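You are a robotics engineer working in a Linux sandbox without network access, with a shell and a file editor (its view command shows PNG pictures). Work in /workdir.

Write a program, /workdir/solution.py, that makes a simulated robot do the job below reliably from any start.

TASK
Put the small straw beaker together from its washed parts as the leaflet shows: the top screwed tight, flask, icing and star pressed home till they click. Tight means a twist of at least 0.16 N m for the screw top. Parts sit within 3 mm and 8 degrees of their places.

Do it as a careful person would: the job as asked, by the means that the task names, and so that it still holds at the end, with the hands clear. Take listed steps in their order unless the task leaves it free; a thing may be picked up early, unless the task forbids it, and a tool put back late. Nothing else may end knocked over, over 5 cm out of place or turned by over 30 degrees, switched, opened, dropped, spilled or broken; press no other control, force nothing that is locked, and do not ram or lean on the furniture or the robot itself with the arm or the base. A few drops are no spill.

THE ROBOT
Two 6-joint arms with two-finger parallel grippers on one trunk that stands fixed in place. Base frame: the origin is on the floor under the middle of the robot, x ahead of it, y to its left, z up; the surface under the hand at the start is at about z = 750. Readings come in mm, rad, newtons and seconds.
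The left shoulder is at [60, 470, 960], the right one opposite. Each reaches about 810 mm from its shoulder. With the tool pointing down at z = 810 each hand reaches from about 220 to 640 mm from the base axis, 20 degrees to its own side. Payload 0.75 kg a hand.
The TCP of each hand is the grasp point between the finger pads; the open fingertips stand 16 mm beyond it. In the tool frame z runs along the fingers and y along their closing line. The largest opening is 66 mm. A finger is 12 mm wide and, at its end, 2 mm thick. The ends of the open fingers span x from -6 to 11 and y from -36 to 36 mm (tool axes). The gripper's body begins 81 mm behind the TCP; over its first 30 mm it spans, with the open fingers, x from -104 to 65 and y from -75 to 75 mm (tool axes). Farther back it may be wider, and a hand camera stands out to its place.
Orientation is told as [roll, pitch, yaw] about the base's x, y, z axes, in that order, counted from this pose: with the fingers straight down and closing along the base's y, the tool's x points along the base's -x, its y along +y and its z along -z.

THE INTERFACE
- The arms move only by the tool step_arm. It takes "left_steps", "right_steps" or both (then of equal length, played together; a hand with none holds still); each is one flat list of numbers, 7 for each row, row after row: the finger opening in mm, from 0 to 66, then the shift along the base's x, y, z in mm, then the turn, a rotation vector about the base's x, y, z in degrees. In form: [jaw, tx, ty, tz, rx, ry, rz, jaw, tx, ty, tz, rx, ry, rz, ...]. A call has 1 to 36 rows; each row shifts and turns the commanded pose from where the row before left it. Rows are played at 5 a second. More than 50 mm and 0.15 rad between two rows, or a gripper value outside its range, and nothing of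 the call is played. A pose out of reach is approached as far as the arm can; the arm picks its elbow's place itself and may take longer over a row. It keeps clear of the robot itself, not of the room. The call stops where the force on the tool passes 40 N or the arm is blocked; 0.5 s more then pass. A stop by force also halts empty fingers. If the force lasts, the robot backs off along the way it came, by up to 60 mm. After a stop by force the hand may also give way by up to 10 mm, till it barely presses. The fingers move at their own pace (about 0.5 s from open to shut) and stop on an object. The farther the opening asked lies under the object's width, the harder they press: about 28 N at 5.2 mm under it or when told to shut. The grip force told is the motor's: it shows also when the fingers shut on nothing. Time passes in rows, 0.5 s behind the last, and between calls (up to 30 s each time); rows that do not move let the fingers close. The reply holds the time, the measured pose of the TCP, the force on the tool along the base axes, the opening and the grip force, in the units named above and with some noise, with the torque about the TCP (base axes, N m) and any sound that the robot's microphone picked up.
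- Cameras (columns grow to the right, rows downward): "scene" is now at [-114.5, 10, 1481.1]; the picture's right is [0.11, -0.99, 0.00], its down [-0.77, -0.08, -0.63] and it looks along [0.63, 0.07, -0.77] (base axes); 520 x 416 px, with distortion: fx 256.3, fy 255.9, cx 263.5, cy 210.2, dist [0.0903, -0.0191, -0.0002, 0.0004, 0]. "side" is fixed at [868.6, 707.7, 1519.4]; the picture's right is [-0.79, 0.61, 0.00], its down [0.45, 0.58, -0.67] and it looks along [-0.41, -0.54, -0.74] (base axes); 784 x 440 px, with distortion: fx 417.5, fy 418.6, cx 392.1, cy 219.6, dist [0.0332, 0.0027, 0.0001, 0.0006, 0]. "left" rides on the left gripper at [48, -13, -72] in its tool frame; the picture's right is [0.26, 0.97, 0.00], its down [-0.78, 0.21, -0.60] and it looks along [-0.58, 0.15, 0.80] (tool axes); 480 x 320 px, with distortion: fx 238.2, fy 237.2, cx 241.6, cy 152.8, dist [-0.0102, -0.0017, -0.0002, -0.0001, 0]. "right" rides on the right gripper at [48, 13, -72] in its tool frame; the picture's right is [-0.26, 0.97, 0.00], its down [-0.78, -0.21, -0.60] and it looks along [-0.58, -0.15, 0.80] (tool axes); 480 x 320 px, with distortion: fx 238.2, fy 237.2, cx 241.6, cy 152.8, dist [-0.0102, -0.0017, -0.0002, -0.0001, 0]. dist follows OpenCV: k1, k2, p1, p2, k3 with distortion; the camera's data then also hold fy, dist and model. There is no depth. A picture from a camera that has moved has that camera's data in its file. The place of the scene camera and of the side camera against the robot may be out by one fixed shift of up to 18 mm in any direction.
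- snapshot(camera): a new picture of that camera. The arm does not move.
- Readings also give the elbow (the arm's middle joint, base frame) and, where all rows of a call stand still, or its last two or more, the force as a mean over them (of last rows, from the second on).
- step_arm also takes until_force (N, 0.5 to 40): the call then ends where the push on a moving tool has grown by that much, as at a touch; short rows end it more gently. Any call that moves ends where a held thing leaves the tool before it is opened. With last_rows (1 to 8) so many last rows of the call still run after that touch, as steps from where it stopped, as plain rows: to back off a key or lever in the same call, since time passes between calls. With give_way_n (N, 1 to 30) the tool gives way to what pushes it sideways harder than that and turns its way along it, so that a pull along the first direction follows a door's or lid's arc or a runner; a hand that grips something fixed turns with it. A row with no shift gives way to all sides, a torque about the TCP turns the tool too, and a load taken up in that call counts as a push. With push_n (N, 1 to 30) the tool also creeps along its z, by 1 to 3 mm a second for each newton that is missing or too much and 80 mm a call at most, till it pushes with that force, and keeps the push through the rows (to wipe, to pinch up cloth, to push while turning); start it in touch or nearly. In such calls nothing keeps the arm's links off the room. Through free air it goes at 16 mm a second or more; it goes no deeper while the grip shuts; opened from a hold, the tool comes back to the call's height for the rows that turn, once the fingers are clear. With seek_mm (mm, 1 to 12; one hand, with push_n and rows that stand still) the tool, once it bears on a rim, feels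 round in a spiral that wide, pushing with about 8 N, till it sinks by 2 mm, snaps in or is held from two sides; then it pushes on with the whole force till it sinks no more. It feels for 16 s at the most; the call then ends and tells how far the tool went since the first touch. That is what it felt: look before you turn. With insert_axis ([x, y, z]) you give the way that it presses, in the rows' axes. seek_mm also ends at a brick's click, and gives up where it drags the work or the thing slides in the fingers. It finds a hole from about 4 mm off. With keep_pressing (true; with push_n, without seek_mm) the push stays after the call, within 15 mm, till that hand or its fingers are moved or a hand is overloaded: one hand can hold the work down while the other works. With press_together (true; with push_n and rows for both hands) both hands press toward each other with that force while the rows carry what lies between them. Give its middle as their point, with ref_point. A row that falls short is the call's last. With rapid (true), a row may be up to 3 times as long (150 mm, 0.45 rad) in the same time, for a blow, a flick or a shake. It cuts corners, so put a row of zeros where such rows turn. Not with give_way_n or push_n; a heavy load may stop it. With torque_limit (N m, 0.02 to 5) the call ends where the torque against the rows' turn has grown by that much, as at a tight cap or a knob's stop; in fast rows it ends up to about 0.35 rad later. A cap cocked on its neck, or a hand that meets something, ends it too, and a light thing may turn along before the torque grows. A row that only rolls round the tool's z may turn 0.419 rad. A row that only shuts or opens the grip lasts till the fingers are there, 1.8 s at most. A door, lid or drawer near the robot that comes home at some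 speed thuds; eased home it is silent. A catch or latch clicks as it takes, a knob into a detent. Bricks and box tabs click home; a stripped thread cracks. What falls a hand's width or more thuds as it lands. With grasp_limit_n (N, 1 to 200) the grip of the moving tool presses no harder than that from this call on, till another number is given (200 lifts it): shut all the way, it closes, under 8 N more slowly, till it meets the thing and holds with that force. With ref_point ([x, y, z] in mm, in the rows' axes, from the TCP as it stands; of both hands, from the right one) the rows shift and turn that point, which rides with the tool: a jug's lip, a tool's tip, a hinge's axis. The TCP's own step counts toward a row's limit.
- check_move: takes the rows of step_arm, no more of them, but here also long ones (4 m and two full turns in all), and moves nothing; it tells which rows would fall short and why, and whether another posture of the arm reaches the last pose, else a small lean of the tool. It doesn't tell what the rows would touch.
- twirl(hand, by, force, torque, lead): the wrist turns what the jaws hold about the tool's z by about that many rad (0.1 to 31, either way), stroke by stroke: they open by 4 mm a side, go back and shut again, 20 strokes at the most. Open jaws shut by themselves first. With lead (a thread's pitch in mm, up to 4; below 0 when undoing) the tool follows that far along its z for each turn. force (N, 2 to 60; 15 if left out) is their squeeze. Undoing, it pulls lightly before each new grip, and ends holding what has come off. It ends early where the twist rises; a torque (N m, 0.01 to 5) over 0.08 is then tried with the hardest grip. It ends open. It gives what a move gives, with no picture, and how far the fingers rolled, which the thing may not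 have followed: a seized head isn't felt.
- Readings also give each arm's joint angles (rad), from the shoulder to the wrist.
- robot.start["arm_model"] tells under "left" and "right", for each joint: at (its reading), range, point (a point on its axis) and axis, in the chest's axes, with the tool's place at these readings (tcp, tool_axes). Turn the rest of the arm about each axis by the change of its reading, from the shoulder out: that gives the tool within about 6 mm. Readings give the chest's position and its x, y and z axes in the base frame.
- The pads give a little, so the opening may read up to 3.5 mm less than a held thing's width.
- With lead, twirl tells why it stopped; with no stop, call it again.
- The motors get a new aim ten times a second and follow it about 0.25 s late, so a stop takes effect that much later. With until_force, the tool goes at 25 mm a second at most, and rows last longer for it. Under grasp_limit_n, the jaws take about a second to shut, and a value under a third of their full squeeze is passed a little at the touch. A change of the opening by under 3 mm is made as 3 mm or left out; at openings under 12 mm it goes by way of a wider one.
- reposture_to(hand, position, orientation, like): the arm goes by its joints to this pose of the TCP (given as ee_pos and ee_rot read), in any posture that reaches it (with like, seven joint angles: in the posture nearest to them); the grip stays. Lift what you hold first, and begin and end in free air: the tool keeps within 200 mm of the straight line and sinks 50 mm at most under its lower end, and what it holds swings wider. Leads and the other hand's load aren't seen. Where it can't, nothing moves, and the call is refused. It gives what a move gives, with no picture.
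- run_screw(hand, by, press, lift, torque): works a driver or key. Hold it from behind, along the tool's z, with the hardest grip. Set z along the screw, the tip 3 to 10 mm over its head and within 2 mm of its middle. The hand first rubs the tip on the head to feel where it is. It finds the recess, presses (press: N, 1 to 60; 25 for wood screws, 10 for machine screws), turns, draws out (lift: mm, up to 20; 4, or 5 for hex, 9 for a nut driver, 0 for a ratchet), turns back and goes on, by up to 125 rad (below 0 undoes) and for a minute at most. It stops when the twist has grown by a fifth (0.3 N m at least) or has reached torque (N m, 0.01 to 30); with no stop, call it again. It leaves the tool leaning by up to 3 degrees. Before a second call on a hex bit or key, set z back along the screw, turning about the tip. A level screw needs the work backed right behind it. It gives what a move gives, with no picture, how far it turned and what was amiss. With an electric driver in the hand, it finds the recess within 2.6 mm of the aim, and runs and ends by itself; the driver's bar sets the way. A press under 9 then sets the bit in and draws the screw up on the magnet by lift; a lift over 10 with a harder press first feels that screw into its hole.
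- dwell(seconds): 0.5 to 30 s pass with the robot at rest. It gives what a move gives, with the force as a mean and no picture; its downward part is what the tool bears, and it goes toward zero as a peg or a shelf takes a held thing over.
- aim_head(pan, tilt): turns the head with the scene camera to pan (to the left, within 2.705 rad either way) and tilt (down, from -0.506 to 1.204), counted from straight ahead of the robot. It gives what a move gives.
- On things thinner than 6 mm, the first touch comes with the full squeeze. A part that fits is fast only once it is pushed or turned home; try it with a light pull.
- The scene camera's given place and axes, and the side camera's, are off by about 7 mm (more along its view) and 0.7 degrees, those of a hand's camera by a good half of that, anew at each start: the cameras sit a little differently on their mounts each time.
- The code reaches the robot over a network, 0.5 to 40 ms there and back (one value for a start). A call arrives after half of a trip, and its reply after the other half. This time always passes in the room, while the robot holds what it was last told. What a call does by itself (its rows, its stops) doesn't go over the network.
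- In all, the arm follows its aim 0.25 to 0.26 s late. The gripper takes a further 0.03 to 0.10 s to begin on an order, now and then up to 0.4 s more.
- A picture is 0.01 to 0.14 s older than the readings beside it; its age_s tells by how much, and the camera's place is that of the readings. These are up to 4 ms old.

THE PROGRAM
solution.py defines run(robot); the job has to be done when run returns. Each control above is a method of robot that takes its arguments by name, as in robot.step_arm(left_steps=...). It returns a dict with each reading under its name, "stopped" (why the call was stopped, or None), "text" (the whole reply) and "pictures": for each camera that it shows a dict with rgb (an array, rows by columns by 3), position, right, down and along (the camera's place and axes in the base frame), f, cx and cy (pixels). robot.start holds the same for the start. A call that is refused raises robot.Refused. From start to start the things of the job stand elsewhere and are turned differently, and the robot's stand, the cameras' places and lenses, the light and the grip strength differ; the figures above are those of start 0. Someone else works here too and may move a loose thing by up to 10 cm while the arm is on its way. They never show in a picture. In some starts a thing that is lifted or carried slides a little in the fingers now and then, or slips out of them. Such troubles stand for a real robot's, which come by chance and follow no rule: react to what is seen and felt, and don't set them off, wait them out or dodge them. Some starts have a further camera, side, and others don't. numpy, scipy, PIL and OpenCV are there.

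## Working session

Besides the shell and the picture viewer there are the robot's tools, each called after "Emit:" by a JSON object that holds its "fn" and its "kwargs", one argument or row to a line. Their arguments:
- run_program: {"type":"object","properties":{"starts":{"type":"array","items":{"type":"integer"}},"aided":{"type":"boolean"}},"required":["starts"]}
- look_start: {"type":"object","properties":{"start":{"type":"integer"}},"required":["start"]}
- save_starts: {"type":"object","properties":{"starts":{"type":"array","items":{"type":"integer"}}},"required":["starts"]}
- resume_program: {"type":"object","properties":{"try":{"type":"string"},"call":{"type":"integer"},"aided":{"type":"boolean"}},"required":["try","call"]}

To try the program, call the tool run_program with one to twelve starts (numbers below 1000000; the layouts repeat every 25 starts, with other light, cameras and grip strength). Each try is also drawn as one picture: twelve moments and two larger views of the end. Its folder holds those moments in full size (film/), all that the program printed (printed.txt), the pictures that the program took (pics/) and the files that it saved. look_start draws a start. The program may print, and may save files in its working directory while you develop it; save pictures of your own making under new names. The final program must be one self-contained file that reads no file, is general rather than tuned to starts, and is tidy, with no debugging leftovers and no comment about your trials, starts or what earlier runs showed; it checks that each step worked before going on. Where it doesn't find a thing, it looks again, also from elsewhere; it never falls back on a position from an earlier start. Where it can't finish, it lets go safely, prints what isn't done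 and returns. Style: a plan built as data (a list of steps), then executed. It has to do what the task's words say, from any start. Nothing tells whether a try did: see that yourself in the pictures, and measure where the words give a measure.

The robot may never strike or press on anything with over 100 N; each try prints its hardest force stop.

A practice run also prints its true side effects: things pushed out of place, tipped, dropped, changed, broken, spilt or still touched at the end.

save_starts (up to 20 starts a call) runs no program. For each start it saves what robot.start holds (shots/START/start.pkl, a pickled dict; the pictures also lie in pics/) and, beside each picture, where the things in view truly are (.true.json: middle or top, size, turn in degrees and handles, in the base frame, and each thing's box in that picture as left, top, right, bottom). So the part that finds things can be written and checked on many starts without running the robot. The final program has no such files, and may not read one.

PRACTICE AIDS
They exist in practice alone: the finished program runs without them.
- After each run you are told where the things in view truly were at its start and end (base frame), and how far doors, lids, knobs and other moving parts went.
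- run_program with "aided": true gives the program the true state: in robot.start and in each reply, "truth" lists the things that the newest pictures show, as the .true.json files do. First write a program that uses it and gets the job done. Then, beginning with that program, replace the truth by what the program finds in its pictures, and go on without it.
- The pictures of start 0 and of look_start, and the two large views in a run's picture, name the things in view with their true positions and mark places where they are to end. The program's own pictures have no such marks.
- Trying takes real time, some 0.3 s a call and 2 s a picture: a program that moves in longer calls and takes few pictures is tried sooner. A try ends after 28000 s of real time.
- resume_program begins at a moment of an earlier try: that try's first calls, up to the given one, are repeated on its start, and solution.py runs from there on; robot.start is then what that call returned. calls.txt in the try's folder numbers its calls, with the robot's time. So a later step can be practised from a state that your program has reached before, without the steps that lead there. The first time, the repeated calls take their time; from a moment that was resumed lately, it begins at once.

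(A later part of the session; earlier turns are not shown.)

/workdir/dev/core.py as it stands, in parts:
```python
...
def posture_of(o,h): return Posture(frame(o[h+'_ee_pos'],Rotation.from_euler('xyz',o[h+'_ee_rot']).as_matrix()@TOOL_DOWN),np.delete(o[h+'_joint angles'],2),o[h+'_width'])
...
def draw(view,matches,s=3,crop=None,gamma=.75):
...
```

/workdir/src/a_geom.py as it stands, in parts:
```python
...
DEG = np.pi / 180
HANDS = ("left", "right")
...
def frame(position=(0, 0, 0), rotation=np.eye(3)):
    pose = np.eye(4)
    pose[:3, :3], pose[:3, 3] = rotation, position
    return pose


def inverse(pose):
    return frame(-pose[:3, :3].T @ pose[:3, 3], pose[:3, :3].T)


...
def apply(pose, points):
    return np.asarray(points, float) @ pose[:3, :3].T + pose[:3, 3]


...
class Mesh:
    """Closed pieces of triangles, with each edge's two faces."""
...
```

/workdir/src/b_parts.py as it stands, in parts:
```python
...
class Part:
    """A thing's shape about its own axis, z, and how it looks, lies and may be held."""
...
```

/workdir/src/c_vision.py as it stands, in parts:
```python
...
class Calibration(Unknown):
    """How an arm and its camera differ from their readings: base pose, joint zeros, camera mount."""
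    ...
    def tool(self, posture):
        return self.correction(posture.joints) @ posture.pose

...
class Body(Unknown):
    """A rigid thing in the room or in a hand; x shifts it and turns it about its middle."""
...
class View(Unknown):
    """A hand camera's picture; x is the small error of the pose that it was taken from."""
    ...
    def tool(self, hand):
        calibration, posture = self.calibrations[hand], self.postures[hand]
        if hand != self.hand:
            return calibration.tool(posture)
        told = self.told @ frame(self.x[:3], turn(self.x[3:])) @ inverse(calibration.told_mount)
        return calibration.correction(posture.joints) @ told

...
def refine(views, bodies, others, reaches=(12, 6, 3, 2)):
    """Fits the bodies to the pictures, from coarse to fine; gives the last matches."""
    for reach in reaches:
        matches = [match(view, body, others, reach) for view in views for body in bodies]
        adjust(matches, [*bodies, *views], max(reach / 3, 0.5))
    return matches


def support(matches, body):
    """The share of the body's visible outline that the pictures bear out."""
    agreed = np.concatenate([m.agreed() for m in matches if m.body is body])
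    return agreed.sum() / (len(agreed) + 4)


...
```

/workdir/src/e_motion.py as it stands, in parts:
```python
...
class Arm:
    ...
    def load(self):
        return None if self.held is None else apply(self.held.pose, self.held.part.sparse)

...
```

```bash
cd /workdir && cat src/f_grasp.py src/g_job.py
```

```text
# ---------------------------------------------------------------- choosing grasps and viewpoints


@dataclass
class Hold:
    """A way to hold a part: its pose in the tool's frame."""
    grip: Grip
    pose: np.ndarray
    cost: float


@dataclass
class Move:
    """A grasp, and the pose that the part is to be set down in."""
    cost: float
    arm: Arm
    hold: Hold
    opening: float
    place: np.ndarray


def holds_of(part):
    for (rank, grip), lean in itertools.product(enumerate(part.grips), range(-170, 181, 10)):
        for spin in grip.spins:
            rotation = tool_rotation(spin * DEG, lean * DEG)
            contact = [grip.aside, 0, grip.height] + grip.closing * rotation[:, 1]
            tool = frame(contact - rotation @ [FINGER_MIDDLE, 0, FINGER_TIP - grip.depth], rotation)
            yield Hold(grip, inverse(tool), rank + (lean / 40) ** 2 + (lean < 0) * 0.5)


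def way_in(tool):
    """The direction in which a hand comes to its grasp: between its own axis and straight down."""
    return unit(2 * tool[:3, 2] - Z)


def backed_off(tool, distance):
    return shifted(tool, -distance * way_in(tool))


def best_opening(arm, joints, width, room):
    """The opening round a part of that width that leaves the most room, and that room."""
    openings = sorted({min(OPEN, width + extra) for extra in (8, 14, 24)}, reverse=True)
    gaps = [room.gap(arm, joints, opening) for opening in openings]
    best = int(np.argmax(np.round(gaps)))
    return openings[best], gaps[best]


def best_place(arm, part, hold, places, rise, room):
    """The cost and the pose of the place that suits the hold best, coming down from rise above it."""
    options = []
    for cost, place in places:
        tool = place @ inverse(hold.pose)
        low, high = arm.solve(tool), arm.solve(shifted(tool, (rise + 15) * Z))
        if max(strain(low), strain(high)) < np.inf and np.abs(high - low).max() < 1.0:
            options.append((cost + max(strain(low), strain(high)), place, low, high))
    load = apply(hold.pose, part.sparse)
    for cost, place, low, high in sorted(options, key=lambda option: option[0]):
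        opening = hold.grip.width + 4
        if (min(room.gap(arm, joints, opening) for joints in (low, (low + high) / 2)) > 0.8
                and room.gap(arm, high, opening, load) > 6):
            return cost, place
    return np.inf, None


def best_move(arms, body, places, rise, others):
    """The best way to take the body to one of the places, given as (cost, pose), or None."""
    part, options = body.part, []
    for hold in holds_of(part):
        tool = body.pose @ inverse(hold.pose)
        if tool[2, 2] < -0.3 and abs(tool[2, 1]) < 0.55:
            for arm in arms:
                joints = arm.solve(tool)
                options.append((hold.cost + strain(joints) + 12 * tool[2, 1] ** 2, arm, hold, tool, joints))
    room, alone, whole = Room(others), Room([apply(body.pose, part.cloud)]), Room([*others, apply(body.pose, part.cloud)])
    best, placed = Move(np.inf, None, None, 0, None), {}
    for cost, arm, hold, tool, joints in sorted(options, key=lambda option: option[0]):
        if cost >= best.cost:
            break
        kind = (arm.hand, hold.cost, id(hold.grip), id(hold) if len(places) < 30 else 0)
        if kind in placed and cost + placed[kind] >= best.cost:
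            continue
        if strain(arm.solve(backed_off(tool, 60))) == np.inf or alone.gap(arm, joints, hold.grip.width + 5) < 0:
            continue
        opening, gap = best_opening(arm, joints, hold.grip.width, whole)
        above = [arm.solve(backed_off(tool, distance)) for distance in (12, 30, 60)]
        gap = min(gap, room.gap(arm, joints, hold.grip.width) + 1, *(whole.gap(arm, each, opening) for each in above))
        if gap < 1 or cost + 4 / gap >= best.cost:
            continue
        placed[kind], place = best_place(arm, part, hold, places, rise, room)
        if cost + 4 / gap + placed[kind] < best.cost:
            best = Move(cost + 4 / gap + placed[kind], arm, hold, opening, place)
    return best if best.arm else None


def vantages(arm, point, room, elevation):
    """For each heading the best posture from which the arm's camera sees the point: (cost, heading, joints)."""
    camera, found = arm.calibration.mount()[:3, 3], []
    for yaw in np.arange(-180, 180, 15) * DEG:
        options = []
        for ray, slope, distance in itertools.product((18, 28, 38), (-8, 0, 10, 20), (180, 220, 270, 330)):
            rotation = tool_rotation(yaw, (90 - elevation - slope - ray) * DEG)
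            eye = point - distance * rotation @ [-np.sin(ray * DEG), 0, np.cos(ray * DEG)]
            joints = arm.solve(frame(eye - rotation @ (camera * [1, 0, 1]), rotation))
            options.append((strain(joints) + distance / 50 + (slope / 14) ** 2 + (ray == 18), joints, eye))
        for cost, joints, eye in sorted(options, key=lambda option: option[0]):
            if cost < np.inf and room.gap(arm, joints, OPEN) > 24 and not room.hides(eye, point, 48):
                found.append((cost, yaw, joints))
                break
    return found


def two_vantages(arm, point, room, elevation):
    """Two postures that see the point from different sides, the nearer one first."""
    pairs = [(a[0] + b[0] + 3 / (np.sin(a[1] - b[1]) ** 2 + 0.01), a[2], b[2])
             for a, b in itertools.combinations_with_replacement(vantages(arm, point, room, elevation), 2)]
    if not pairs:
        raise Setback(f"the {arm.hand} camera finds no place to look from")
    return sorted(min(pairs, key=lambda pair: pair[0])[1:], key=lambda joints: np.abs(joints - arm.joints).sum())


# ---------------------------------------------------------------- the job

SURVEY = {  # x, y, z of the hand, and the heading and lean of its fingers in degrees
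    "left": [(360, 140, 980, -60, 30), (240, 220, 1020, -20, 0), (470, 220, 980, 40, 30), (510, 300, 1020, 60, 0),
             (510, 540, 1020, -60, 0), (240, 620, 1020, -20, 0)],
    "right": [(280, -60, 1020, 80, 0), (440, -140, 1020, -40, 0), (480, -140, 980, 40, 30), (510, -300, 1020, 60, 0),
              (240, -460, 980, 80, 30), (300, -360, 990, -10, 15)]}
PARKED = {hand: joints_for(hand, frame((270, 440 * SIDE[hand], 1020), tool_rotation(-0.3 * SIDE[hand], 0.2))) for hand in HANDS}
STANDING = (6, 6, 0.6, 0.4 * DEG, 0.4 * DEG, 4 * DEG)
HOVER = 16.0


@dataclass
class Step:
    """A part goes down onto another one: gate is its height over that one where they meet, seat where it ends."""
    part: str
    onto: str = None
    gate: float = 0.0
    seat: float = 0.0
    finish: str = None
    in_line: bool = False


class Job:
    def __init__(self, robot):
        self.rig = Rig(robot)
        self.arms = list(self.rig.arms.values())
        self.things, self.built = {}, []

    # ---- getting about

    def other(self, arm):
        return self.rig.arms[OTHER[arm.hand]]

    def clouds(self, *without):
        return [apply(body.pose, body.part.cloud) for name, body in self.things.items() if name not in without]

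    def make_way(self, arm, *goals):
        """Parks the other arm if it is near any of the arm's goals."""
        other = self.other(arm)
        room = Room([other.cloud()])
        if other.held is None and other.jaw > 0 and min(room.gap(arm, goal, OPEN, arm.load) for goal in goals) < 18:
            self.travel(other, PARKED[other.hand])

    def travel(self, arm, goal):
        if strain(goal) == np.inf:
            raise Setback(f"the {arm.hand} arm cannot reach there")
        self.make_way(arm, goal)
        other = self.other(arm)
        path = arm.route(goal, Room([*self.clouds(), other.cloud()]))
        if path is None and other.held is None and other.jaw > 0 and goal is not PARKED[arm.hand]:
            self.travel(other, PARKED[other.hand])
            path = arm.route(goal, Room([*self.clouds(), other.cloud()]))
        if path is None:
            raise Setback(f"the {arm.hand} arm finds no free way")
        arm.follow(path, pace=40 if arm.held is None else 30, rest=2)

    # ---- looking

    def survey(self):
        """Looks over the whole table, finds the things and calibrates the arms on them."""
        views = []
        for arm in self.arms:
            for x, y, z, yaw, lean in SURVEY[arm.hand]:
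                self.travel(arm, arm.solve(frame((x, y, z), tool_rotation(yaw * DEG, lean * DEG))))
                views.append(self.rig.view(arm.hand))
        self.things = stub_survey(self, views)

    def measure(self, views, bodies):
        matches = refine(views, bodies, [*self.things.values(), *(arm.held for arm in self.arms if arm.held)])
        sketch(self, views, matches, bodies)  #dbg
        return {body.part.name: support(matches, body) for body in bodies}

    # ---- one step

    def places(self, step):
        """The poses that the step's part may end in, with their costs, and how high it has to come in."""
        if step.onto is None:
            return [(cost, frame(spot, turn(yaw * DEG * Z))) for cost, spot in self.building_spots()[:3]
                    for yaw in range(0, 360, 20)], 40
        onto = self.things[step.onto].pose
        seat = apply(onto, step.gate * Z) + (step.seat - step.gate) * Z
        peak = max(apply(self.things[name].pose, PARTS[name].mesh.vertices)[:, 2].max() for name in self.built)
        if step.part == "collar":
            yaws = [(abs(off) / 8, (line + off) * DEG) for line in (90, 270) for off in (0, -15, 15, -30, 30)]
        elif step.in_line:
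            yaws = [(0, heading(self.things["collar"].pose[:, 0]) + flip) for flip in (0, np.pi)]
        else:
            yaws = [(0, yaw * DEG) for yaw in range(0, 360, 10)]
        return [(cost, frame(seat, turn(yaw * Z))) for cost, yaw in yaws], peak - seat[2] + HOVER

    def building_spots(self):
        """Free spots on the table that both hands reach, best first, as (cost, point)."""
        spots = np.array([(x, y, TABLE) for x in range(300, 460, 10) for y in range(-160, 220, 10)])
        gaps = cKDTree(np.vstack(self.clouds("boot"))[:, :2]).query(spots[:, :2])[0]
        reaches = np.sort([np.linalg.norm((spots - SHOULDER[hand])[:, :2], axis=1) for hand in HANDS], axis=0)
        costs = (np.maximum(100 - gaps, 0) / 18) ** 2 + (np.maximum(reaches[1] - 530, 0) / 45) ** 2
        return [(costs[k], spots[k]) for k in np.argsort(costs) if gaps[k] > 46 and reaches[0, k] < 550]

    def pick(self, name, places, rise):
        """Takes the part up in a hold that suits one of the places; gives the move."""
        for _ in range(4):
            body = self.things[name]
            move = best_move(self.arms, body, places, rise, self.clouds(name))
            if move is None:
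                raise Setback(f"no hand can take the {name} to its place")
            arm, grip = move.arm, move.hold.grip
            tool = body.pose @ inverse(move.hold.pose)
            note(f"pick {name} {arm.hand} cost {move.cost:.1f} open {move.opening} tool z {tool[:3, 2].round(2)} q {np.degrees(arm.solve(tool)).round()}")  #dbg
            self.make_way(arm, arm.solve(tool))
            arm.jaw = OPEN
            self.travel(arm, arm.solve(backed_off(tool, 60)))
            seen = self.things[name] = body.anew(LOOSE)
            if self.measure([self.rig.view(arm.hand)], [seen])[name] > 0.55:
                break
            raise Setback(f"the {name} is not where it was")
        tool = steadied(seen, body.pose) @ inverse(move.hold.pose)
        pad = np.array([FINGER_MIDDLE, 0, FINGER_TIP - grip.depth])
        arm.jaw = move.opening
        arm.glide(backed_off(tool, grip.depth + 14), way_in(tool), pad, within=0.9)
        if arm.glide(tool, way_in(tool), pad, within=1.2, pace=6) > 3:
            raise Setback(f"the fingers met something on the way to the {name}")
        arm.set_jaw(0, grip.squeeze)
        note(f" shut {arm.posture.width} force {self.rig.reading[arm.hand + '_gripper_force']} at {arm.miss(tool, pad, way_in(tool))}")  #dbg
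        if abs(arm.posture.width - grip.width) > 6:
            raise Setback(f"the fingers missed the {name}")
        arm.held = Body(seen.part, inverse(arm.pose) @ steadied(seen, body.pose), HELD, arm.hand)
        arm.hold = move.hold
        del self.things[name]
        lift = 56 if name == "straw" else 14
        arm.glide(shifted(arm.pose, lift * Z), Z, pad, within=4, pace=10, feel=15)
        arm.follow([arm.raised(arm.aim, 30)], pace=15, rest=1)
        if self.measure([self.rig.view(arm.hand)], [arm.held])[name] < 0.4:
            raise Setback(f"the {name} is not seen in the fingers")
        return move

    def line_up(self, arm, step):
        """Measures the held part and the beaker together, from two sides with the free hand's camera."""
        watcher, onto = self.other(arm), self.things[step.onto]
        point = apply(onto.pose, step.gate * Z) + 8 * Z
        lowered = arm.cloud() - (arm.held_pose[2, 3] - onto.pose[2, 3] - step.seat) * Z
        views = []
        watcher.jaw = OPEN
        for joints in two_vantages(watcher, point, Room([*self.clouds(), arm.cloud(), lowered]), 26):
            self.travel(watcher, joints)
            views.append(self.rig.view(watcher.hand))
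            views[-1].spread *= [7, 7, 7, 3, 3, 3]
        views.append(self.rig.view(arm.hand))
        arm.held = arm.held.anew(HELD)
        for name in self.built:
            self.things[name] = self.things[name].anew(STANDING if name != "straw" else LOOSE)
        seen = self.measure(views, [arm.held, *(self.things[name] for name in self.built)])
        if seen[step.part] < 0.4 or seen[step.onto] < 0.3:
            raise Setback(f"the {step.part} and the {step.onto} are not seen where they should be")

    def choose_place(self, arm, step):
        places, rise = self.places(step)
        hold = Hold(arm.hold.grip, arm.held.pose, 0)
        place = best_place(arm, arm.held.part, hold, places, rise, Room(self.clouds()))[1]
        if place is None:
            raise Setback(f"the {step.part} sits too badly in the fingers")
        return place, rise

    def insert(self, arm, step):
        """Brings the held part over the beaker and lowers it to its seat."""
        place, rise = self.choose_place(arm, step)
        self.travel(arm, arm.solve(shifted(place, (rise + 14) * Z) @ inverse(arm.held.pose)))
        arm.glide(shifted(place, rise * Z) @ inverse(arm.held.pose), -Z, arm.held.pose[:3, 3], within=2)
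        for attempt in range(5):
            self.line_up(arm, step)
            places, rise = self.places(step)
            place = min((pose for _, pose in places), key=lambda pose: angle_between(pose[:3, 0], place[:3, 0]))
            if not step.in_line:
                place = frame(place[:3, 3], swing(arm.held_pose[:3, 2], Z) @ arm.held_pose[:3, :3])
            foot, travel = arm.held.pose[:3, 3], step.gate - step.seat
            seated = place @ inverse(arm.held.pose)
            arm.glide(shifted(seated, (travel + 3) * Z), -Z, foot, within=0.4, pace=10)
            left = arm.glide(shifted(seated, max(travel - 4, 0) * Z), -Z, foot, pace=2, feel=5)
            if left == 0:
                arm.glide(shifted(seated, -1 * Z), -Z, foot, within=3, pace=10, feel=6)
            left = arm.miss(seated, foot, -Z)[0]
            note(f" {step.part} attempt {attempt}: {left:.1f} of {travel:.1f} left; {arm.miss(seated, foot, -Z)[1].round(1)}")  #dbg
            peek(self, self.other(arm).hand, 'in')  #dbg
            if left < max(travel - 2.5, 2):
                return seated
            arm.glide(shifted(seated, (rise + 10) * Z), Z, foot, within=3, pace=8, feel=20)
            arm.glide(shifted(seated, rise * Z), -Z, foot, within=2)
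        raise Setback(f"the {step.part} does not go onto the {step.onto}")

    def let_go(self, arm):
        """Opens the fingers where the part is and backs away from it."""
        body = Body(arm.held.part, arm.held_pose)
        self.things[body.part.name], arm.held = body, None
        opening = best_opening(arm, arm.joints, arm.hold.grip.width, Room(self.clouds()))[0]
        arm.set_jaw(opening)
        tool, pad = arm.pose, np.array([FINGER_MIDDLE, 0, FINGER_TIP])
        arm.glide(backed_off(tool, 22), -way_in(tool), pad, within=4, pace=8, feel=20)
        arm.follow([arm.solve(backed_off(tool, 60))], pace=15, rest=1)

    def carry_out(self, step):
        arm = self.pick(step.part, *self.places(step)).arm
        if step.onto is None:
            place, rise = self.choose_place(arm, step)
            tool = place @ inverse(arm.held.pose)
            self.travel(arm, arm.solve(shifted(tool, rise * Z)))
            arm.glide(tool, -Z, arm.held.pose[:3, 3], within=3, pace=12)
        else:
            seated = self.insert(arm, step)
            if step.finish == "click":
                clicks = self.rig.clicks
                arm.press(seated, arm.held.pose[:3, 3], 28, lambda: self.rig.clicks > clicks)
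        self.let_go(arm)
        body = self.things[step.part] = self.things[step.part].anew(LOOSE)
        views = [self.rig.view(arm.hand)] + ([self.rig.view(OTHER[arm.hand])] if step.onto else [])
        self.measure(views, [body])
        self.built.append(step.part)


def steadied(body, before):
    """The body's pose; a round one is spun back about its axis to how it was taken to lie before."""
    pose = body.pose
    if body.part.symmetry:
        return pose
    return frame(pose[:3, 3], swing(before[:3, 2], pose[:3, 2]) @ before[:3, :3])


PLAN = [
    Step("boot"),
    Step("flask", "boot", gate=35.3, seat=3, finish="click"),
    Step("band", "flask", gate=108, seat=32.3),
    Step("collar", "flask", gate=133, seat=108),
    Step("sieve", "flask", gate=133, seat=37.2),
    Step("seal", "sieve", gate=101, seat=97.6),
    Step("top", "sieve", gate=102.5, seat=82, finish="screw"),
    Step("straw", "top", gate=39, seat=-67.5),
    Step("loop", "top", gate=39, seat=27.4, in_line=True),
    Step("icing", "straw", gate=125, seat=99, finish="click"),
    Step("star", "straw", gate=139, seat=120, finish="click", in_line=True),
]


def run(robot):
    job = Job(robot)
    job.survey()
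    for step in PLAN:
        job.carry_out(step)
```

```bash
cd /workdir && for f in dev/build.py dev/core.py dev/hooks.py dev/run_dev.py dev/truth.py dev/plantest.py dev/mont.py; do echo "### $f"; cat $f; done; ls runs shots/0 shots/0/pics; cat shots/0/pics/000_scene.true.json | head -c 3500
```

```text
### dev/build.py
import sys,glob,re
src=''.join(open(f).read() for f in sorted(glob.glob('/workdir/src/*.py')))
if sys.argv[1:2]==['final']:
    src=''.join(l for l in src.splitlines(True) if '#dbg' not in l)
else:
    stop=sys.argv[1] if len(sys.argv)>1 else 'None'; res=repr('/workdir/runs/'+sys.argv[2]) if len(sys.argv)>2 else 'None'
    src+=open('/workdir/dev/hooks.py').read()+f'STOP={stop}\nRESUME={res}\n'+open('/workdir/dev/run_dev.py').read()
open('/workdir/solution.py','w').write(src); compile(src,'s','exec'); print(len(src.splitlines()),'lines')
### dev/core.py
import os,glob
os.environ.setdefault('OMP_NUM_THREADS','1'); os.environ.setdefault('OPENBLAS_NUM_THREADS','1')
for _f in sorted(glob.glob('/workdir/src/*.py')): exec(compile(open(_f).read(),_f,'exec'))
import pickle
np.set_printoptions(precision=2,suppress=True,linewidth=170)
def posture_of(o,h): return Posture(frame(o[h+'_ee_pos'],Rotation.from_euler('xyz',o[h+'_ee_rot']).as_matrix()@TOOL_DOWN),np.delete(o[h+'_joint angles'],2),o[h+'_width'])
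def views_of(L,cals,first=None):
    V=[];prev=first
    for tag,o in L:
        if 'left_ee_pos' in o: prev=o
        for h,P in o['pictures'].items():
            if h in HANDS:
                v=View(h,P,{k:posture_of(prev,k) for k in HANDS},cals); v.tag=tag; v.raw=P['rgb']; v.truth=o.get('truth'); V.append(v)
    for h in HANDS:
        G=[inverse(v.postures[h].pose)@v.told for v in V if v.hand==h]
        if G: cals[h].told_mount=frame(np.mean(G,0)[:3,3],Rotation.from_matrix(np.mean(G,0)[:3,:3]).as_matrix())
    return V
def draw(view,matches,s=3,crop=None,gamma=.75):
    im=cv2.resize((255*np.clip(view.rgb/255,0,1)**gamma).astype(np.uint8)[:,:,::-1],None,fx=s,fy=s,interpolation=cv2.INTER_CUBIC)
    for m in matches:
        if m.view is not view or not len(m.points): continue
        px=view.project(apply(view.sees(m.body),m.points)); r=m.misses()
        for p,f,w,e,o in zip(px,m.found,m.weights,r,m.outer):
            c=((0,255,0) if o else (255,255,0)) if abs(e)<1 and w>.15 else (0,0,255)
            cv2.circle(im,tuple(((p+.5)*s*8-4).astype(int)),8,c,-1,cv2.LINE_AA,3)
    if crop is not None:
        x,y,w,h=crop; x=int(np.clip(x-w/2,0,view.width-w)); y=int(np.clip(y-h/2,0,view.height-h)); im=im[y*s:(y+h)*s,x*s:(x+w)*s]
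    return im
### dev/hooks.py


# ---------------------------------------------------------------- development hooks
import pickle, time, os, traceback
NAMES=dict(boot='boot',band='band',collar='collar',sieve='sieve',seal='seal',straw='straw',loop='loop',flask='flask',top='screw top',icing='icing',star='star',board='board',leaflet='leaflet')
DBG=dict(t=0,views=[],truth={},n=0,notes=None,calls=0,cpu=time.process_time())
def note(text):
    if DBG['notes'] is None: DBG['notes']=open('notes.txt','w')
    DBG['notes'].write(f"{DBG['t']:.0f} {text}\n"); DBG['notes'].flush()
def take_truth(reply):
    for t in reply.get('truth') or []:
        for n in NAMES:
            if NAMES[n] in t['name']: DBG['truth'][n]=t
def log_reply(reply):
    DBG['t']=reply['t']; DBG['calls']+=1; take_truth(reply)
    for line in reply['text'].split('\n'):
        if not line.startswith(('t:','left','right','chest','head','stops so')) and line.strip(): note('  >> '+line[:200])
def log_view(rig,hand,reply):
    take_truth(reply); DBG['calls']+=reply is not rig.robot.start
    P=dict(reply['pictures'][hand]); P['rgb']=cv2.imencode('.png',P['rgb'])[1]
    with open('views.pkl','ab') as f: pickle.dump((hand,P,{k:v for k,v in rig.reading.items() if k not in('pictures','truth')},dict(DBG['truth'])),f)
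    DBG['n']+=1
def home_of(n,t):
    c=np.array(t['centre']); yaw=t['yaw']*DEG; R=turn(yaw*Z)
    if n=='leaflet': return frame([*(c-96.5*R[:,1])[:2],750],R)
    if n=='board': return frame([c[0],c[1],750],R)
    if n=='flask' and t['tilt']>45: R=R@turn(np.pi/2*Y)
    else: R=R@turn(t['tilt']*DEG*X)
    return frame(c-R@PARTS[n].mesh.centre,R)
def stub_survey(job,views):
    B={n:Body(PARTS[n],home_of(n,t),RESTING) for n,t in DBG['truth'].items()}
    P=[b for n,b in B.items() if n not in('board','leaflet')]; cals=[a.calibration for a in job.arms]
    for R in (20,14,8,4,3,2):
        M=[match(v,b,list(B.values()),R) for v in views for b in P if 0<v.sees(b)[2,3]<600]+[match(v,f,[],3) for v in views for f in v.fingers]
        adjust(M,[*cals,*P,*views],max(R/3,.5))
    note('survey '+' '.join(f"{n} {b.x[:3].round(1)} {support(M,b):.2f}" for n,b in B.items() if b in P))
    return B
def overlay(view,matches,s=2):
    im=cv2.resize((255*np.clip(view.rgb/255,0,1)**.75).astype(np.uint8)[:,:,::-1],None,fx=s,fy=s,interpolation=cv2.INTER_CUBIC)
    for m in matches:
        if m.view is not view or not len(m.points): continue
        px=view.project(apply(view.sees(m.body),m.points)); r=m.misses()
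        for p,w,e,o in zip(px,m.weights,r,m.outer):
            c=((0,255,0) if o else (255,255,0)) if abs(e)<1 and w>.25 else (0,0,255)
            cv2.circle(im,tuple(((p+.5)*s*8-4).astype(int)),7,c,-1,cv2.LINE_AA,3)
    return im
def describe(job,b):
    P=job.rig.arms[b.hand].pose@b.pose if b.hand else b.pose; t=DBG['truth'].get(b.part.name)
    return f"{b.part.name} at {P[:3,3].round(1)} tilt {angle_between(P[:3,2],Z)/DEG:.1f} d {b.x[:3].round(1)} {(b.x[3:]/DEG).round(1)}"+(f" true-est {(t['centre']-apply(P,b.part.mesh.centre)).round(1)} tilt {t['tilt']}" if t else '')
def sketch(job,views,matches,bodies):
    for k,v in enumerate(views): cv2.imwrite(f"m{DBG['n']:03d}_{k}_{bodies[0].part.name}.jpg",overlay(v,matches))
    for b in bodies: note(f"  m{DBG['n']:03d} {support(matches,b):.2f} {describe(job,b)}")
def peek(job,hand,tag):
    v=job.rig.view(hand); cv2.imwrite(f"m{DBG['n']:03d}_{tag}.jpg",overlay(v,[]))
    note('  truth '+'; '.join(f"{n} {t['centre']} {t['tilt']}° {t['foot_top_z']}" for n,t in DBG['truth'].items() if n in job.built[-1:]+[a.held.part.name for a in job.arms if a.held]))
def save_state(job,name):
    S=dict(built=list(job.built),things={n:b.pose for n,b in job.things.items()},arms=[(a.calibration.x.copy(),a.calibration.told_mount,a.aim,a.jaw) for a in job.arms],truth=dict(DBG['truth']))
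    pickle.dump(S,open(f'state_{name}.pkl','wb')); note(f"== {name} call {DBG['calls']} cpu {time.process_time()-DBG['cpu']:.0f}")
def load_job(robot,path):
    S=pickle.load(open(path,'rb')); job=Job.__new__(Job); rig=job.rig=Rig.__new__(Rig); rig.robot,rig.reading,rig.clicks=robot,robot.start,0
    if 'left_ee_pos' not in rig.reading: rig.reading=robot.dwell(seconds=.5)
    rig.arms={h:Arm(rig,h) for h in HANDS}; job.arms=list(rig.arms.values())
    for a,(x,m,aim,jaw) in zip(job.arms,S['arms']): a.calibration.x[:]=x; a.calibration.told_mount=m; a.aim=aim; a.jaw=jaw
    job.built=S['built']; job.things={n:Body(PARTS[n],P) for n,P in S['things'].items()}; DBG['truth']=S['truth']
    return job
### dev/run_dev.py

def run(robot):
    try:
        if RESUME: job=load_job(robot,RESUME)
        else: job=Job(robot); job.survey()
        for step in PLAN[len(job.built):STOP]:
            save_state(job,step.part); job.carry_out(step)
        save_state(job,'end')
    except Exception:
        note(traceback.format_exc()); print(traceback.format_exc()[-400:])
### dev/truth.py
from core import *
import json
NAMES=dict(boot='boot',band='band',collar='collar',sieve='sieve',seal='seal',straw='straw',loop='loop',flask='flask',top='screw top',icing='icing',star='star',board='board',leaflet='leaflet')
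def start_truth(s):
    D={}
    for f in sorted(glob.glob(f'/workdir/shots/{s%25}/pics/*.true.json')):
        j=json.load(open(f)); j=j if isinstance(j,list) else j.get('things',j)
        for t in j:
            for n in NAMES:
                if NAMES[n] in t['name']: D[n]=t
    return D
if __name__=='__main__':
    for s in range(25):
        D=start_truth(s); b=D['board']; R=turn(b['yaw']*DEG*Z)
        f=lambda n:(R.T@(np.array(D[n]['centre'])-b['centre']))[:2].round(0).astype(int).tolist() if n in D else None
        g=lambda n:'%s %d,%d'%(n[:3],*D[n]['centre'][:2]) if n in D else n+'?'
        print(s,f('seal'),f('loop'),f('straw'),*[g(n) for n in ('board','boot','flask','band','sieve','top','icing','collar','star')],'fy',D['flask']['yaw'],'st',D['star']['tilt'] if 'star' in D else '')
def home_of(n,t):
    c=np.array(t['centre']); yaw=t['yaw']*DEG; R=turn(yaw*Z)
    if n=='leaflet': return frame([*(c-96.5*R[:,1])[:2],750],R)
    if n=='board': return frame([c[0],c[1],750],R)
    if n=='flask' and t['tilt']>45: R=R@turn(np.pi/2*Y)
    else: R=R@turn(t['tilt']*DEG*X)
    return frame(c-R@PARTS[n].mesh.centre,R)
### dev/plantest.py
from truth import *
exec(open('/workdir/dev/hooks.py').read())
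import sys
LEAF={0:(774,226,-92)}
class Fake:
    Refused=RuntimeError
    def __init__(s,n): s.start=pickle.load(open(f'/workdir/shots/{n}/start.pkl','rb'))
def note(t): pass
def log_view(*a): pass
def calibrate_mount(v): pass
import core; core.log_view=log_view; core.calibrate_mount=calibrate_mount
for n in (map(int,sys.argv[1:]) if sys.argv[1:] else range(25)):
    job=Job(Fake(n)); D=start_truth(n); job.things={k:Body(PARTS[k],home_of(k,t)) for k,t in D.items()}; out=[]; t0=time.time()
    for st in PLAN:
        places,rise=job.places(st); m=best_move(job.arms,job.things[st.part],places,rise,job.clouds(st.part))
        if m is None: out.append(st.part+':NONE'); place=places[0][1]
        else:
            place=m.place; tool=place@inverse(m.hold.pose); out.append(f"{st.part[:3]}:{m.arm.hand[0]}{m.cost:.0f}/{angle_between(tool[:3,2],-Z)/DEG:.0f}")
        job.things[st.part]=Body(PARTS[st.part],place); job.built.append(st.part)
    print(n,job.things['boot'].pose[:2,3].round(),*out,f'{time.time()-t0:.0f}s',flush=True)
### dev/mont.py
import sys, cv2, numpy as np
def mont(files, cols, scale=1.0, labels=None):
    ims=[cv2.imread(f) if isinstance(f,str) else f for f in files]
    ims=[cv2.resize(i,None,fx=scale,fy=scale,interpolation=cv2.INTER_CUBIC if scale>1 else cv2.INTER_AREA) for i in ims]
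    h=max(i.shape[0] for i in ims); w=max(i.shape[1] for i in ims)
    rows=(len(ims)+cols-1)//cols
    out=np.zeros((rows*h,cols*w,3),np.uint8)
    for k,i in enumerate(ims):
        r,c=divmod(k,cols); out[r*h:r*h+i.shape[0],c*w:c*w+i.shape[1]]=i
        l=labels[k] if labels else (files[k].split('/')[-1] if isinstance(files[k],str) else str(k))
        cv2.putText(out,l,(c*w+3,r*h+14),0,0.45,(0,255,255),1)
    return out
if __name__=='__main__':
    cv2.imwrite(sys.argv[1],mont(sys.argv[4:],int(sys.argv[2]),float(sys.argv[3])))
runs:
003_start1
004_start3
005_start0
006_start0
006_start18
006_start25
007_start0
008_start0
009_start0
010_start0

shots/0:
pics
start.pkl

shots/0/pics:
000_left.json
000_left.png
000_left.true.json
000_right.json
000_right.png
000_right.true.json
000_scene.json
000_scene.png
000_scene.true.json
000_side.json
000_side.png
000_side.true.json
{"time_s": 0.0, "things": [{"name": "striped boot", "centre": [393.0, 200.0, 767.0], "size": [72.0, 72.0, 35.0], "yaw": -32.0, "tilt": 0, "foot_top_z": [750.0, 785.0], "box": [208, 207, 230, 230]}, {"name": "grip band", "centre": [623.0, 553.0, 766.0], "size": [60.0, 60.0, 32.0], "yaw": 165.0, "tilt": 0, "foot_top_z": [750.0, 782.0], "box": [135, 158, 154, 175]}, {"name": "handle collar", "centre": [380.0, -79.0, 782.0], "size": [134.0, 56.0, 67.0], "yaw": 105.0, "tilt": 0, "foot_top_z": [749.0, 815.0], "box": [283, 213, 323, 233]}, {"name": "fruit sieve", "centre": [532.0, 298.0, 801.0], "size": [41.0, 41.0, 102.0], "yaw": 67.0, "tilt": 0, "foot_top_z": [750.0, 851.0], "box": [192, 170, 207, 193]}, {"name": "seal ring", "centre": [523.0, -30.0, 774.0], "size": [41.0, 41.0, 5.0], "yaw": -95.0, "tilt": 0, "foot_top_z": [772.0, 777.0], "box": [284, 189, 294, 199]}, {"name": "straw", "centre": [592.0, -226.0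, 828.0], "size": [15.0, 15.0, 140.0], "yaw": -95.0, "tilt": 0, "foot_top_z": [758.0, 898.0], "box": [343, 159, 352, 179]}, {"name": "carrying loop", "centre": [515.0, -123.0, 774.0], "size": [78.0, 30.0, 5.0], "yaw": -95.0, "tilt": 0, "foot_top_z": [772.0, 777.0], "box": [304, 193, 326, 202]}, {"name": "small flask", "centre": [431.0, 482.0, 776.0], "size": [52.0, 52.0, 134.0], "yaw": -87.0, "tilt": 90, "foot_top_z": [750.0, 802.0], "box": [119, 194, 164, 210]}, {"name": "screw top", "centre": [542.0, 65.0, 770.0], "size": [55.0, 55.0, 40.0], "yaw": 173.0, "tilt": 0, "foot_top_z": [750.0, 789.0], "box": [257, 183, 271, 199]}, {"name": "icing dome", "centre": [528.0, 497.0, 759.0], "size": [52.0, 52.0, 18.0], "yaw": -134.0, "tilt": 0, "foot_top_z": [750.0, 767.0], "box": [143, 180, 158, 192]}, {"name": "small star cap", "centre": [374.0, -298.0, 757.0], "size": [40.0, 15.0, 58.0], "yaw": 24.0, "tilt": 93, "foot_top_z": [748.0, 766.0], "box": [361, 231, 378, 242]}, {"name": "drying board", "centre": [555.0, -128.0, 791.0], "size": [260.0, 150.0, 82.0], "yaw": -95.0, "tilt": 0, "foot_top_z": [750.0, 832.0], "box": [278, 166, 352, 214]}]}
```

View /workdir/start0/pics/000_scene.png

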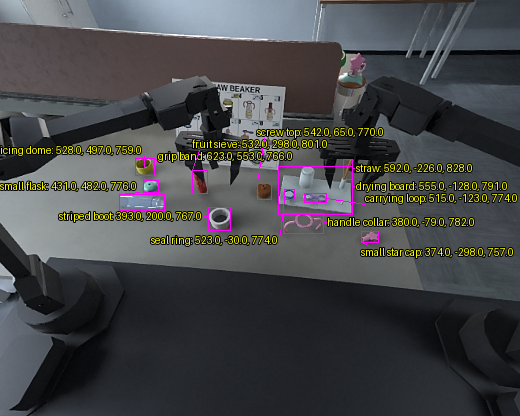

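```bash
cd /workdir && python dev/build.py 4
```

```text
1373 lines
```

Emit:
{"fn": "run_program", "kwargs": {
  "starts": [0],
  "aided": true
}}

```text
start 0: the program ran to its end; ended at 71 s after 45 calls; force stops 0; side effects: sip boot is still touched; picture: runs/011_start0/film.png
truly, at the start (base frame, mm): striped boot middle [393.0, 200.0, 767.0], turned -32.0 degrees; grip band middle [623.0, 553.0, 766.0], turned 165.0 degrees; handle collar middle [380.0, -79.0, 782.0], turned 105.0 degrees; fruit sieve middle [532.0, 298.0, 801.0], turned 67.0 degrees; seal ring middle [523.0, -30.0, 774.0], turned -95.0 degrees; straw middle [592.0, -226.0, 828.0], turned -95.0 degrees; carrying loop middle [515.0, -123.0, 774.0], turned -95.0 degrees; small flask middle [431.0, 482.0, 776.0], turned -87.0 degrees; screw top middle [542.0, 65.0, 770.0], turned 173.0 degrees; icing dome middle [528.0, 497.0, 759.0], turned -134.0 degrees; small star cap middle [374.0, -298.0, 757.0], turned 24.0 degrees; drying board middle [555.0, -128.0, 791.0], turned -95.0 degrees
truly, at the end (base frame, mm): striped boot middle [393.0, 202.0, 810.0], turned -32.0 degrees; grip band middle [623.0, 553.0, 766.0], turned 165.0 degrees; handle collar middle [380.0, -79.0, 782.0], turned 105.0 degrees; fruit sieve middle [532.0, 298.0, 801.0], turned 67.0 degrees; seal ring middle [523.0, -30.0, 774.0], turned -95.0 degrees; straw middle [592.0, -226.0, 828.0], turned -95.0 degrees; carrying loop middle [515.0, -123.0, 774.0], turned -95.0 degrees; small flask middle [431.0, 482.0, 776.0], turned -87.0 degrees; screw top middle [542.0, 65.0, 770.0], turned 173.0 degrees; icing dome middle [528.0, 497.0, 759.0], turned -134.0 degrees; small star cap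 middle [374.0, -298.0, 757.0], turned 24.0 degrees; leaflet middle [774.0, 226.0, 883.0], turned -92.0 degrees; drying board middle [555.0, -128.0, 791.0], turned -95.0 degrees
ate(job,step.part); job.carry_out(step)
                               ~~~~~~~~~~~~~^^^^^^
  File "solution.py", line 1251, in carry_out
    arm = self.pick(step.part, *self.places(step)).arm
          ~~~~~~~~~^^^^^^^^^^^^^^^^^^^^^^^^^^^^^^^
  File "solution.py", line 1184, in pick
    raise Setback(f"the {name} is not seen in the fingers")
<run_path>.Setback: the boot is not seen in the fingers
```

```bash
cd /workdir/runs/011_start0 && ls && cat notes.txt | cut -c1-260 | head -70; cd /workdir; python dev/mont.py view/a.png 2 0.7 runs/011_start0/m0*.jpg
```

```text
calls.txt
film
film.png
m015_0_boot.jpg
m016_0_boot.jpg
notes.txt
pics
printed.txt
solution.py
state_boot.pkl
views.pkl
39 survey boot [-1.9  0.1  0.1] 0.80 band [-0.5  1.3  0.2] 0.84 collar [-1.3 -0.8  0.7] 0.89 sieve [-1.8  0.7 -0.3] 0.90 seal [-0.7 -0.   0.1] 0.85 straw [-0.6 -0.9 -0.1] 0.94 loop [-6.3 23.7 -0. ] 0.20 flask [-1.2  0.3 -0.2] 0.85 top [-0.8  0.5 -0.4] 0.86 ici
39 == boot call 24 cpu 12
39 pick boot left cost 2.0 open 32 tool z [ 0.  0. -1.] q [ 35.  30. 101.   1.  47.   3.]
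55   m015 0.91 boot at [391.2 200.8 750.1] tilt 0.7 d [-0.   0.9  0.6] [-0.5 -0.5  0.7] true-est [ 1.9 -1.  -0.7] tilt 0
55    glide ahead 40.1 off [ 4.7 -1.5  0. ] twist 1.4 push -0.2
56    glide ahead 24.1 off [-2.8  2.6 -0. ] twist 0.6 push 1.4
57    glide ahead 9.9 off [-1.2  0.3 -0. ] twist 0.0 push 0.7
58    glide ahead 4.4 off [-0.7 -0.3 -0. ] twist 0.0 push 1.9
58    glide ahead 1.0 off [-0.8 -0.4 -0. ] twist 0.0 push 1.0
59    glide ahead 0.3 off [-0.1 -0.4  0. ] twist 0.0 push 0.8
59    glide ahead 20.3 off [-0.1 -0.4  0. ] twist 0.0 push 0.8
60    glide ahead 14.3 off [ 0.4 -0.3  0. ] twist 0.0 push 1.3
61    glide ahead 9.1 off [ 0.8 -0.9  0. ] twist 0.0 push 1.8
61    glide ahead 2.2 off [ 1.4 -1.   0. ] twist 0.0 push 1.7
62    glide ahead -0.5 off [ 1.8 -1.2  0. ] twist 0.0 push 1.1
63    glide ahead -1.9 off [ 1.3 -0.7  0. ] twist 0.6 push 1.2
64    glide ahead -1.8 off [-0.9  0.6 -0. ] twist 0.0 push 0.6
66  shut 6.1 force 21.5 at (np.float64(-2.2646940941513813), array([-1.8056749 ,  0.32563791, -0.01313337]), array([-0.,  0.,  0.]))
66    glide ahead 14.0 off [0. 0. 0.] twist 0.0 push -0.5
67    glide ahead 13.4 off [ 3.4 -2.4  0. ] twist 1.2 push 1.6
68    glide ahead 7.8 off [ 2.8 -1.8  0. ] twist 1.0 push 2.7
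68    glide ahead 3.4 off [0.4 0.4 0. ] twist 0.9 push 3.0
69    glide ahead -2.3 off [-3.  4.  0.] twist 0.8 push 2.6
70    glide ahead -1.7 off [-0.9  1.7  0. ] twist 0.0 push 1.7
71   m016 0.37 boot at [387.9 202.1 791.8] tilt 0.7 d [0.5 0.2 0.2] [ 0.4 -0.1  1.9] true-est [ 5.2 -0.3  0.6] tilt 2
71 Traceback (most recent call last):
  File "solution.py", line 1370, in run
    save_state(job,step.part); job.carry_out(step)
                               ~~~~~~~~~~~~~^^^^^^
  File "solution.py", line 1251, in carry_out
    arm = self.pick(step.part, *self.places(step)).arm
          ~~~~~~~~~^^^^^^^^^^^^^^^^^^^^^^^^^^^^^^^
  File "solution.py", line 1184, in pick
    raise Setback(f"the {name} is not seen in the fingers")
<run_path>.Setback: the boot is not seen in the fingers
```

View /workdir/view/a.png

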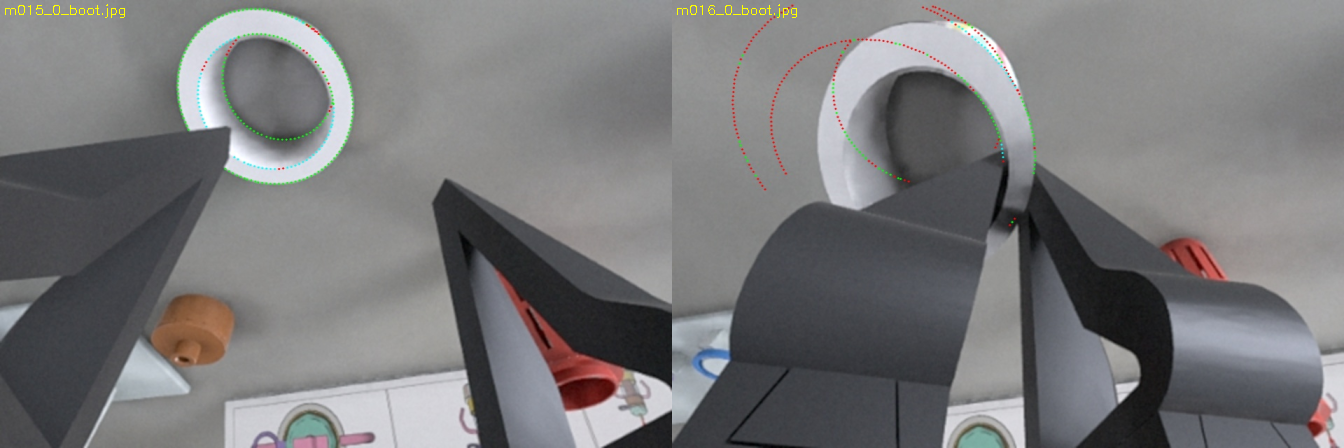

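```bash
cd /workdir && ls runs/011_start0/film runs/011_start0/pics | head -60 | tr '\n' ' '; cat > dev/t1.py <<'E'
from core import *
import sys
def load_views(d):
    L=[]
    with open(f'/workdir/runs/{d}/views.pkl','rb') as f:
        while True:
            try: L.append(pickle.load(f))
            except EOFError: return L
L=load_views(sys.argv[1]); print(L[-1][3]['boot']); print(L[-1][2]['text'])
E
python dev/t1.py 011_start0
```

```text
runs/011_start0/film: 00_0s.png 01_7s.png 02_16s.png 03_22s.png 04_29s.png 05_34s.png 06_34s.png 07_55s.png 08_60s.png 09_66s.png 10_71s.png 11_71s.png  runs/011_start0/pics: 000_left.json 000_left.png 000_right.json 000_right.png 000_scene.json 000_scene.png 000_side.json 000_side.png 002_left.json 002_left.png 005_left.json 005_left.png 007_left.json 007_left.png 009_left.json 009_left.png 012_left.json 012_left.png 014_left.json 014_left.png 017_right.json 017_right.png 019_right.json 019_right.png 022_right.json 022_right.png 024_right.json 024_right.png 027_right.json 027_right.png 029_right.json 029_right.png 032_left.json 032_left.png 054_left.json 054_left.png {'name': 'striped boot', 'centre': [393.0, 202.0, 810.0], 'size': [72.0, 72.0, 35.0], 'yaw': -32.0, 'tilt': 2, 'foot_top_z': [791.0, 829.0]}
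t: 71.0
left_ee_pos: [410.6, 221.9, 828.3]
left_ee_rot: [-0.019, -0.035, -0.543]
left_ft_force: [-0.6, -0.4, -2.6]
left_wrist_torque: [0.0, -0.05, 0.01]
left_width: 5.9
left_gripper_force: 16.6
left_joint angles: [0.607, 0.438, 0.0, 1.77, 0.021, 0.897, 0.051]
left_elbow: [209.0, 365.8, 1206.0]
right_ee_pos: [298.8, -361.8, 994.6]
right_ee_rot: [0.011, -0.264, -0.169]
right_ft_force: [-0.2, -0.4, 1.1]
right_wrist_torque: [-0.01, -0.01, 0.04]
right_width: 66.1
right_gripper_force: 0.1
right_joint angles: [0.55, -0.435, 0.0, 2.239, -0.182, 1.136, 0.778]
right_elbow: [-1.9, -507.9, 1257.0]
left joints allow a turn about the tool's z of: [2.967, -2.967]
chest position: [0.1, 0.0, 959.8]
chest axes: [[1.0, 0.0, 0.0], [0.0, 1.0, 0.0], [0.0, 0.0, 1.0]]
head pan, tilt: [0.108, 0.883]
```

```bash
cd /workdir && rm -f view/a.png; python - <<'E'
import cv2,numpy as np
a=cv2.imread('runs/011_start0/film/10_71s.png'); print(a.shape)
b=cv2.imread('runs/011_start0/film/08_60s.png'); 
cv2.imwrite('view/a.png',np.hstack([b,a]))
E
```

```text
(400, 640, 3)
```

View /workdir/view/a.png

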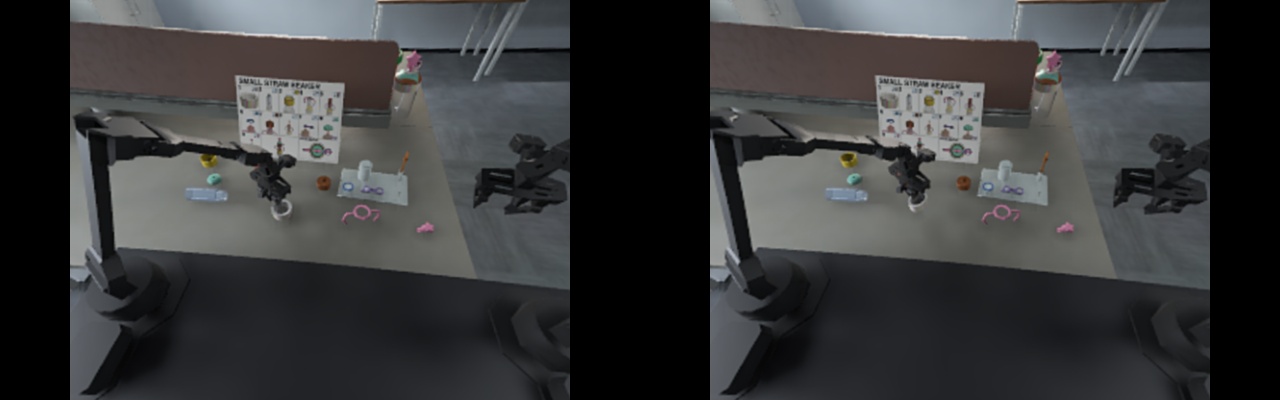

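```bash
cd /workdir && cat >> dev/core.py <<'E'
def load_views(d):
    L=[]
    with open(f'/workdir/runs/{d}/views.pkl','rb') as f:
        while True:
            try: L.append(pickle.load(f))
            except EOFError: return L
def load_state(d,name):
    S=pickle.load(open(f'/workdir/runs/{d}/state_{name}.pkl','rb')); cals={h:Calibration(h) for h in HANDS}
    for h,a in zip(HANDS,S['arms']): cals[h].x[:]=a[0]; cals[h].told_mount=a[1]
    return S,cals
def view_of(rec,cals):
    h,P,o,t=rec; P=dict(P); P['rgb']=cv2.imdecode(P['rgb'],1); v=View(h,P,{k:posture_of(o,k) for k in HANDS},cals); v.truth=t; v.reading=o; return v
E
cat > dev/t1.py <<'E'
from truth import *
L=load_views('011_start0'); S,cals=load_state('011_start0','boot'); v=view_of(L[-1],cals)
T=v.tool('left'); print(T)
P0=inverse(T)@frame((391.2,202,791.8))
import copy
res=[]
for f in np.arange(.6,1.01,.04):
    m=PARTS['boot'].mesh; V=apply(P0,m.vertices)*[1,f,1]; V=apply(inverse(P0),V)
    p=Part('boot',Mesh((V,m.faces)),stands_out=brightness); b=Body(p,P0,(4,4,2,.07,.07,.001),'left'); v.x[:]=0
    M=refine([v],[b],[]); print(round(f,2),round(support(M,b),2),b.x[:3],b.x[3:]/DEG, apply(T@b.pose,p.mesh.centre)); res.append((support(M,b),draw(v,M,2)))
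cv2.imwrite('view/a.png',max(res,key=lambda r:r[0])[1])
E
python dev/t1.py
```

```text
[[ -0.85   0.53   0.01 409.83]
 [  0.53   0.85  -0.01 226.68]
 [ -0.01   0.    -1.   829.81]
 [  0.     0.     0.     1.  ]]
0.6 0.28 [ 0.11 -0.24 -3.1 ] [-0.41  0.21  0.01] [397.51 212.31 812.55]
0.64 0.34 [ 0.35 -0.27 -1.76] [0.55 1.39 0.  ] [396.65 211.36 811.21]
0.68 0.47 [ 1.22 -0.21 -5.24] [-0.57  0.14 -0.  ] [395.25 210.85 814.68]
0.72 0.79 [ 1.21  0.12 -4.18] [-1.41 -0.22 -0.01] [394.78 210.07 813.62]
0.76 0.83 [0.27 0.74 0.7 ] [-1.67  0.47 -0.01] [395.31 209.02 808.75]
0.8 0.55 [0.04 1.07 0.89] [-1.15  2.03  0.  ] [395.03 208.14 808.56]
0.84 0.44 [-0.11  1.37  0.34] [-1.28  1.19  0.  ] [394.65 207.27 809.12]
0.88 0.35 [-0.3   0.97  0.03] [-0.31 -0.51 -0.  ] [393.94 205.79 809.42]
0.92 0.37 [ 0.21  1.59 -0.34] [-2.43 -0.58  0.  ] [393.18 205.55 809.79]
0.96 0.32 [0.07 1.3  0.49] [-0.64 -0.66 -0.  ] [392.5  204.17 808.96]
1.0 0.26 [ 0.09  1.34 -0.64] [-0.29 -1.23 -0.  ] [391.83 203.19 810.09]
```

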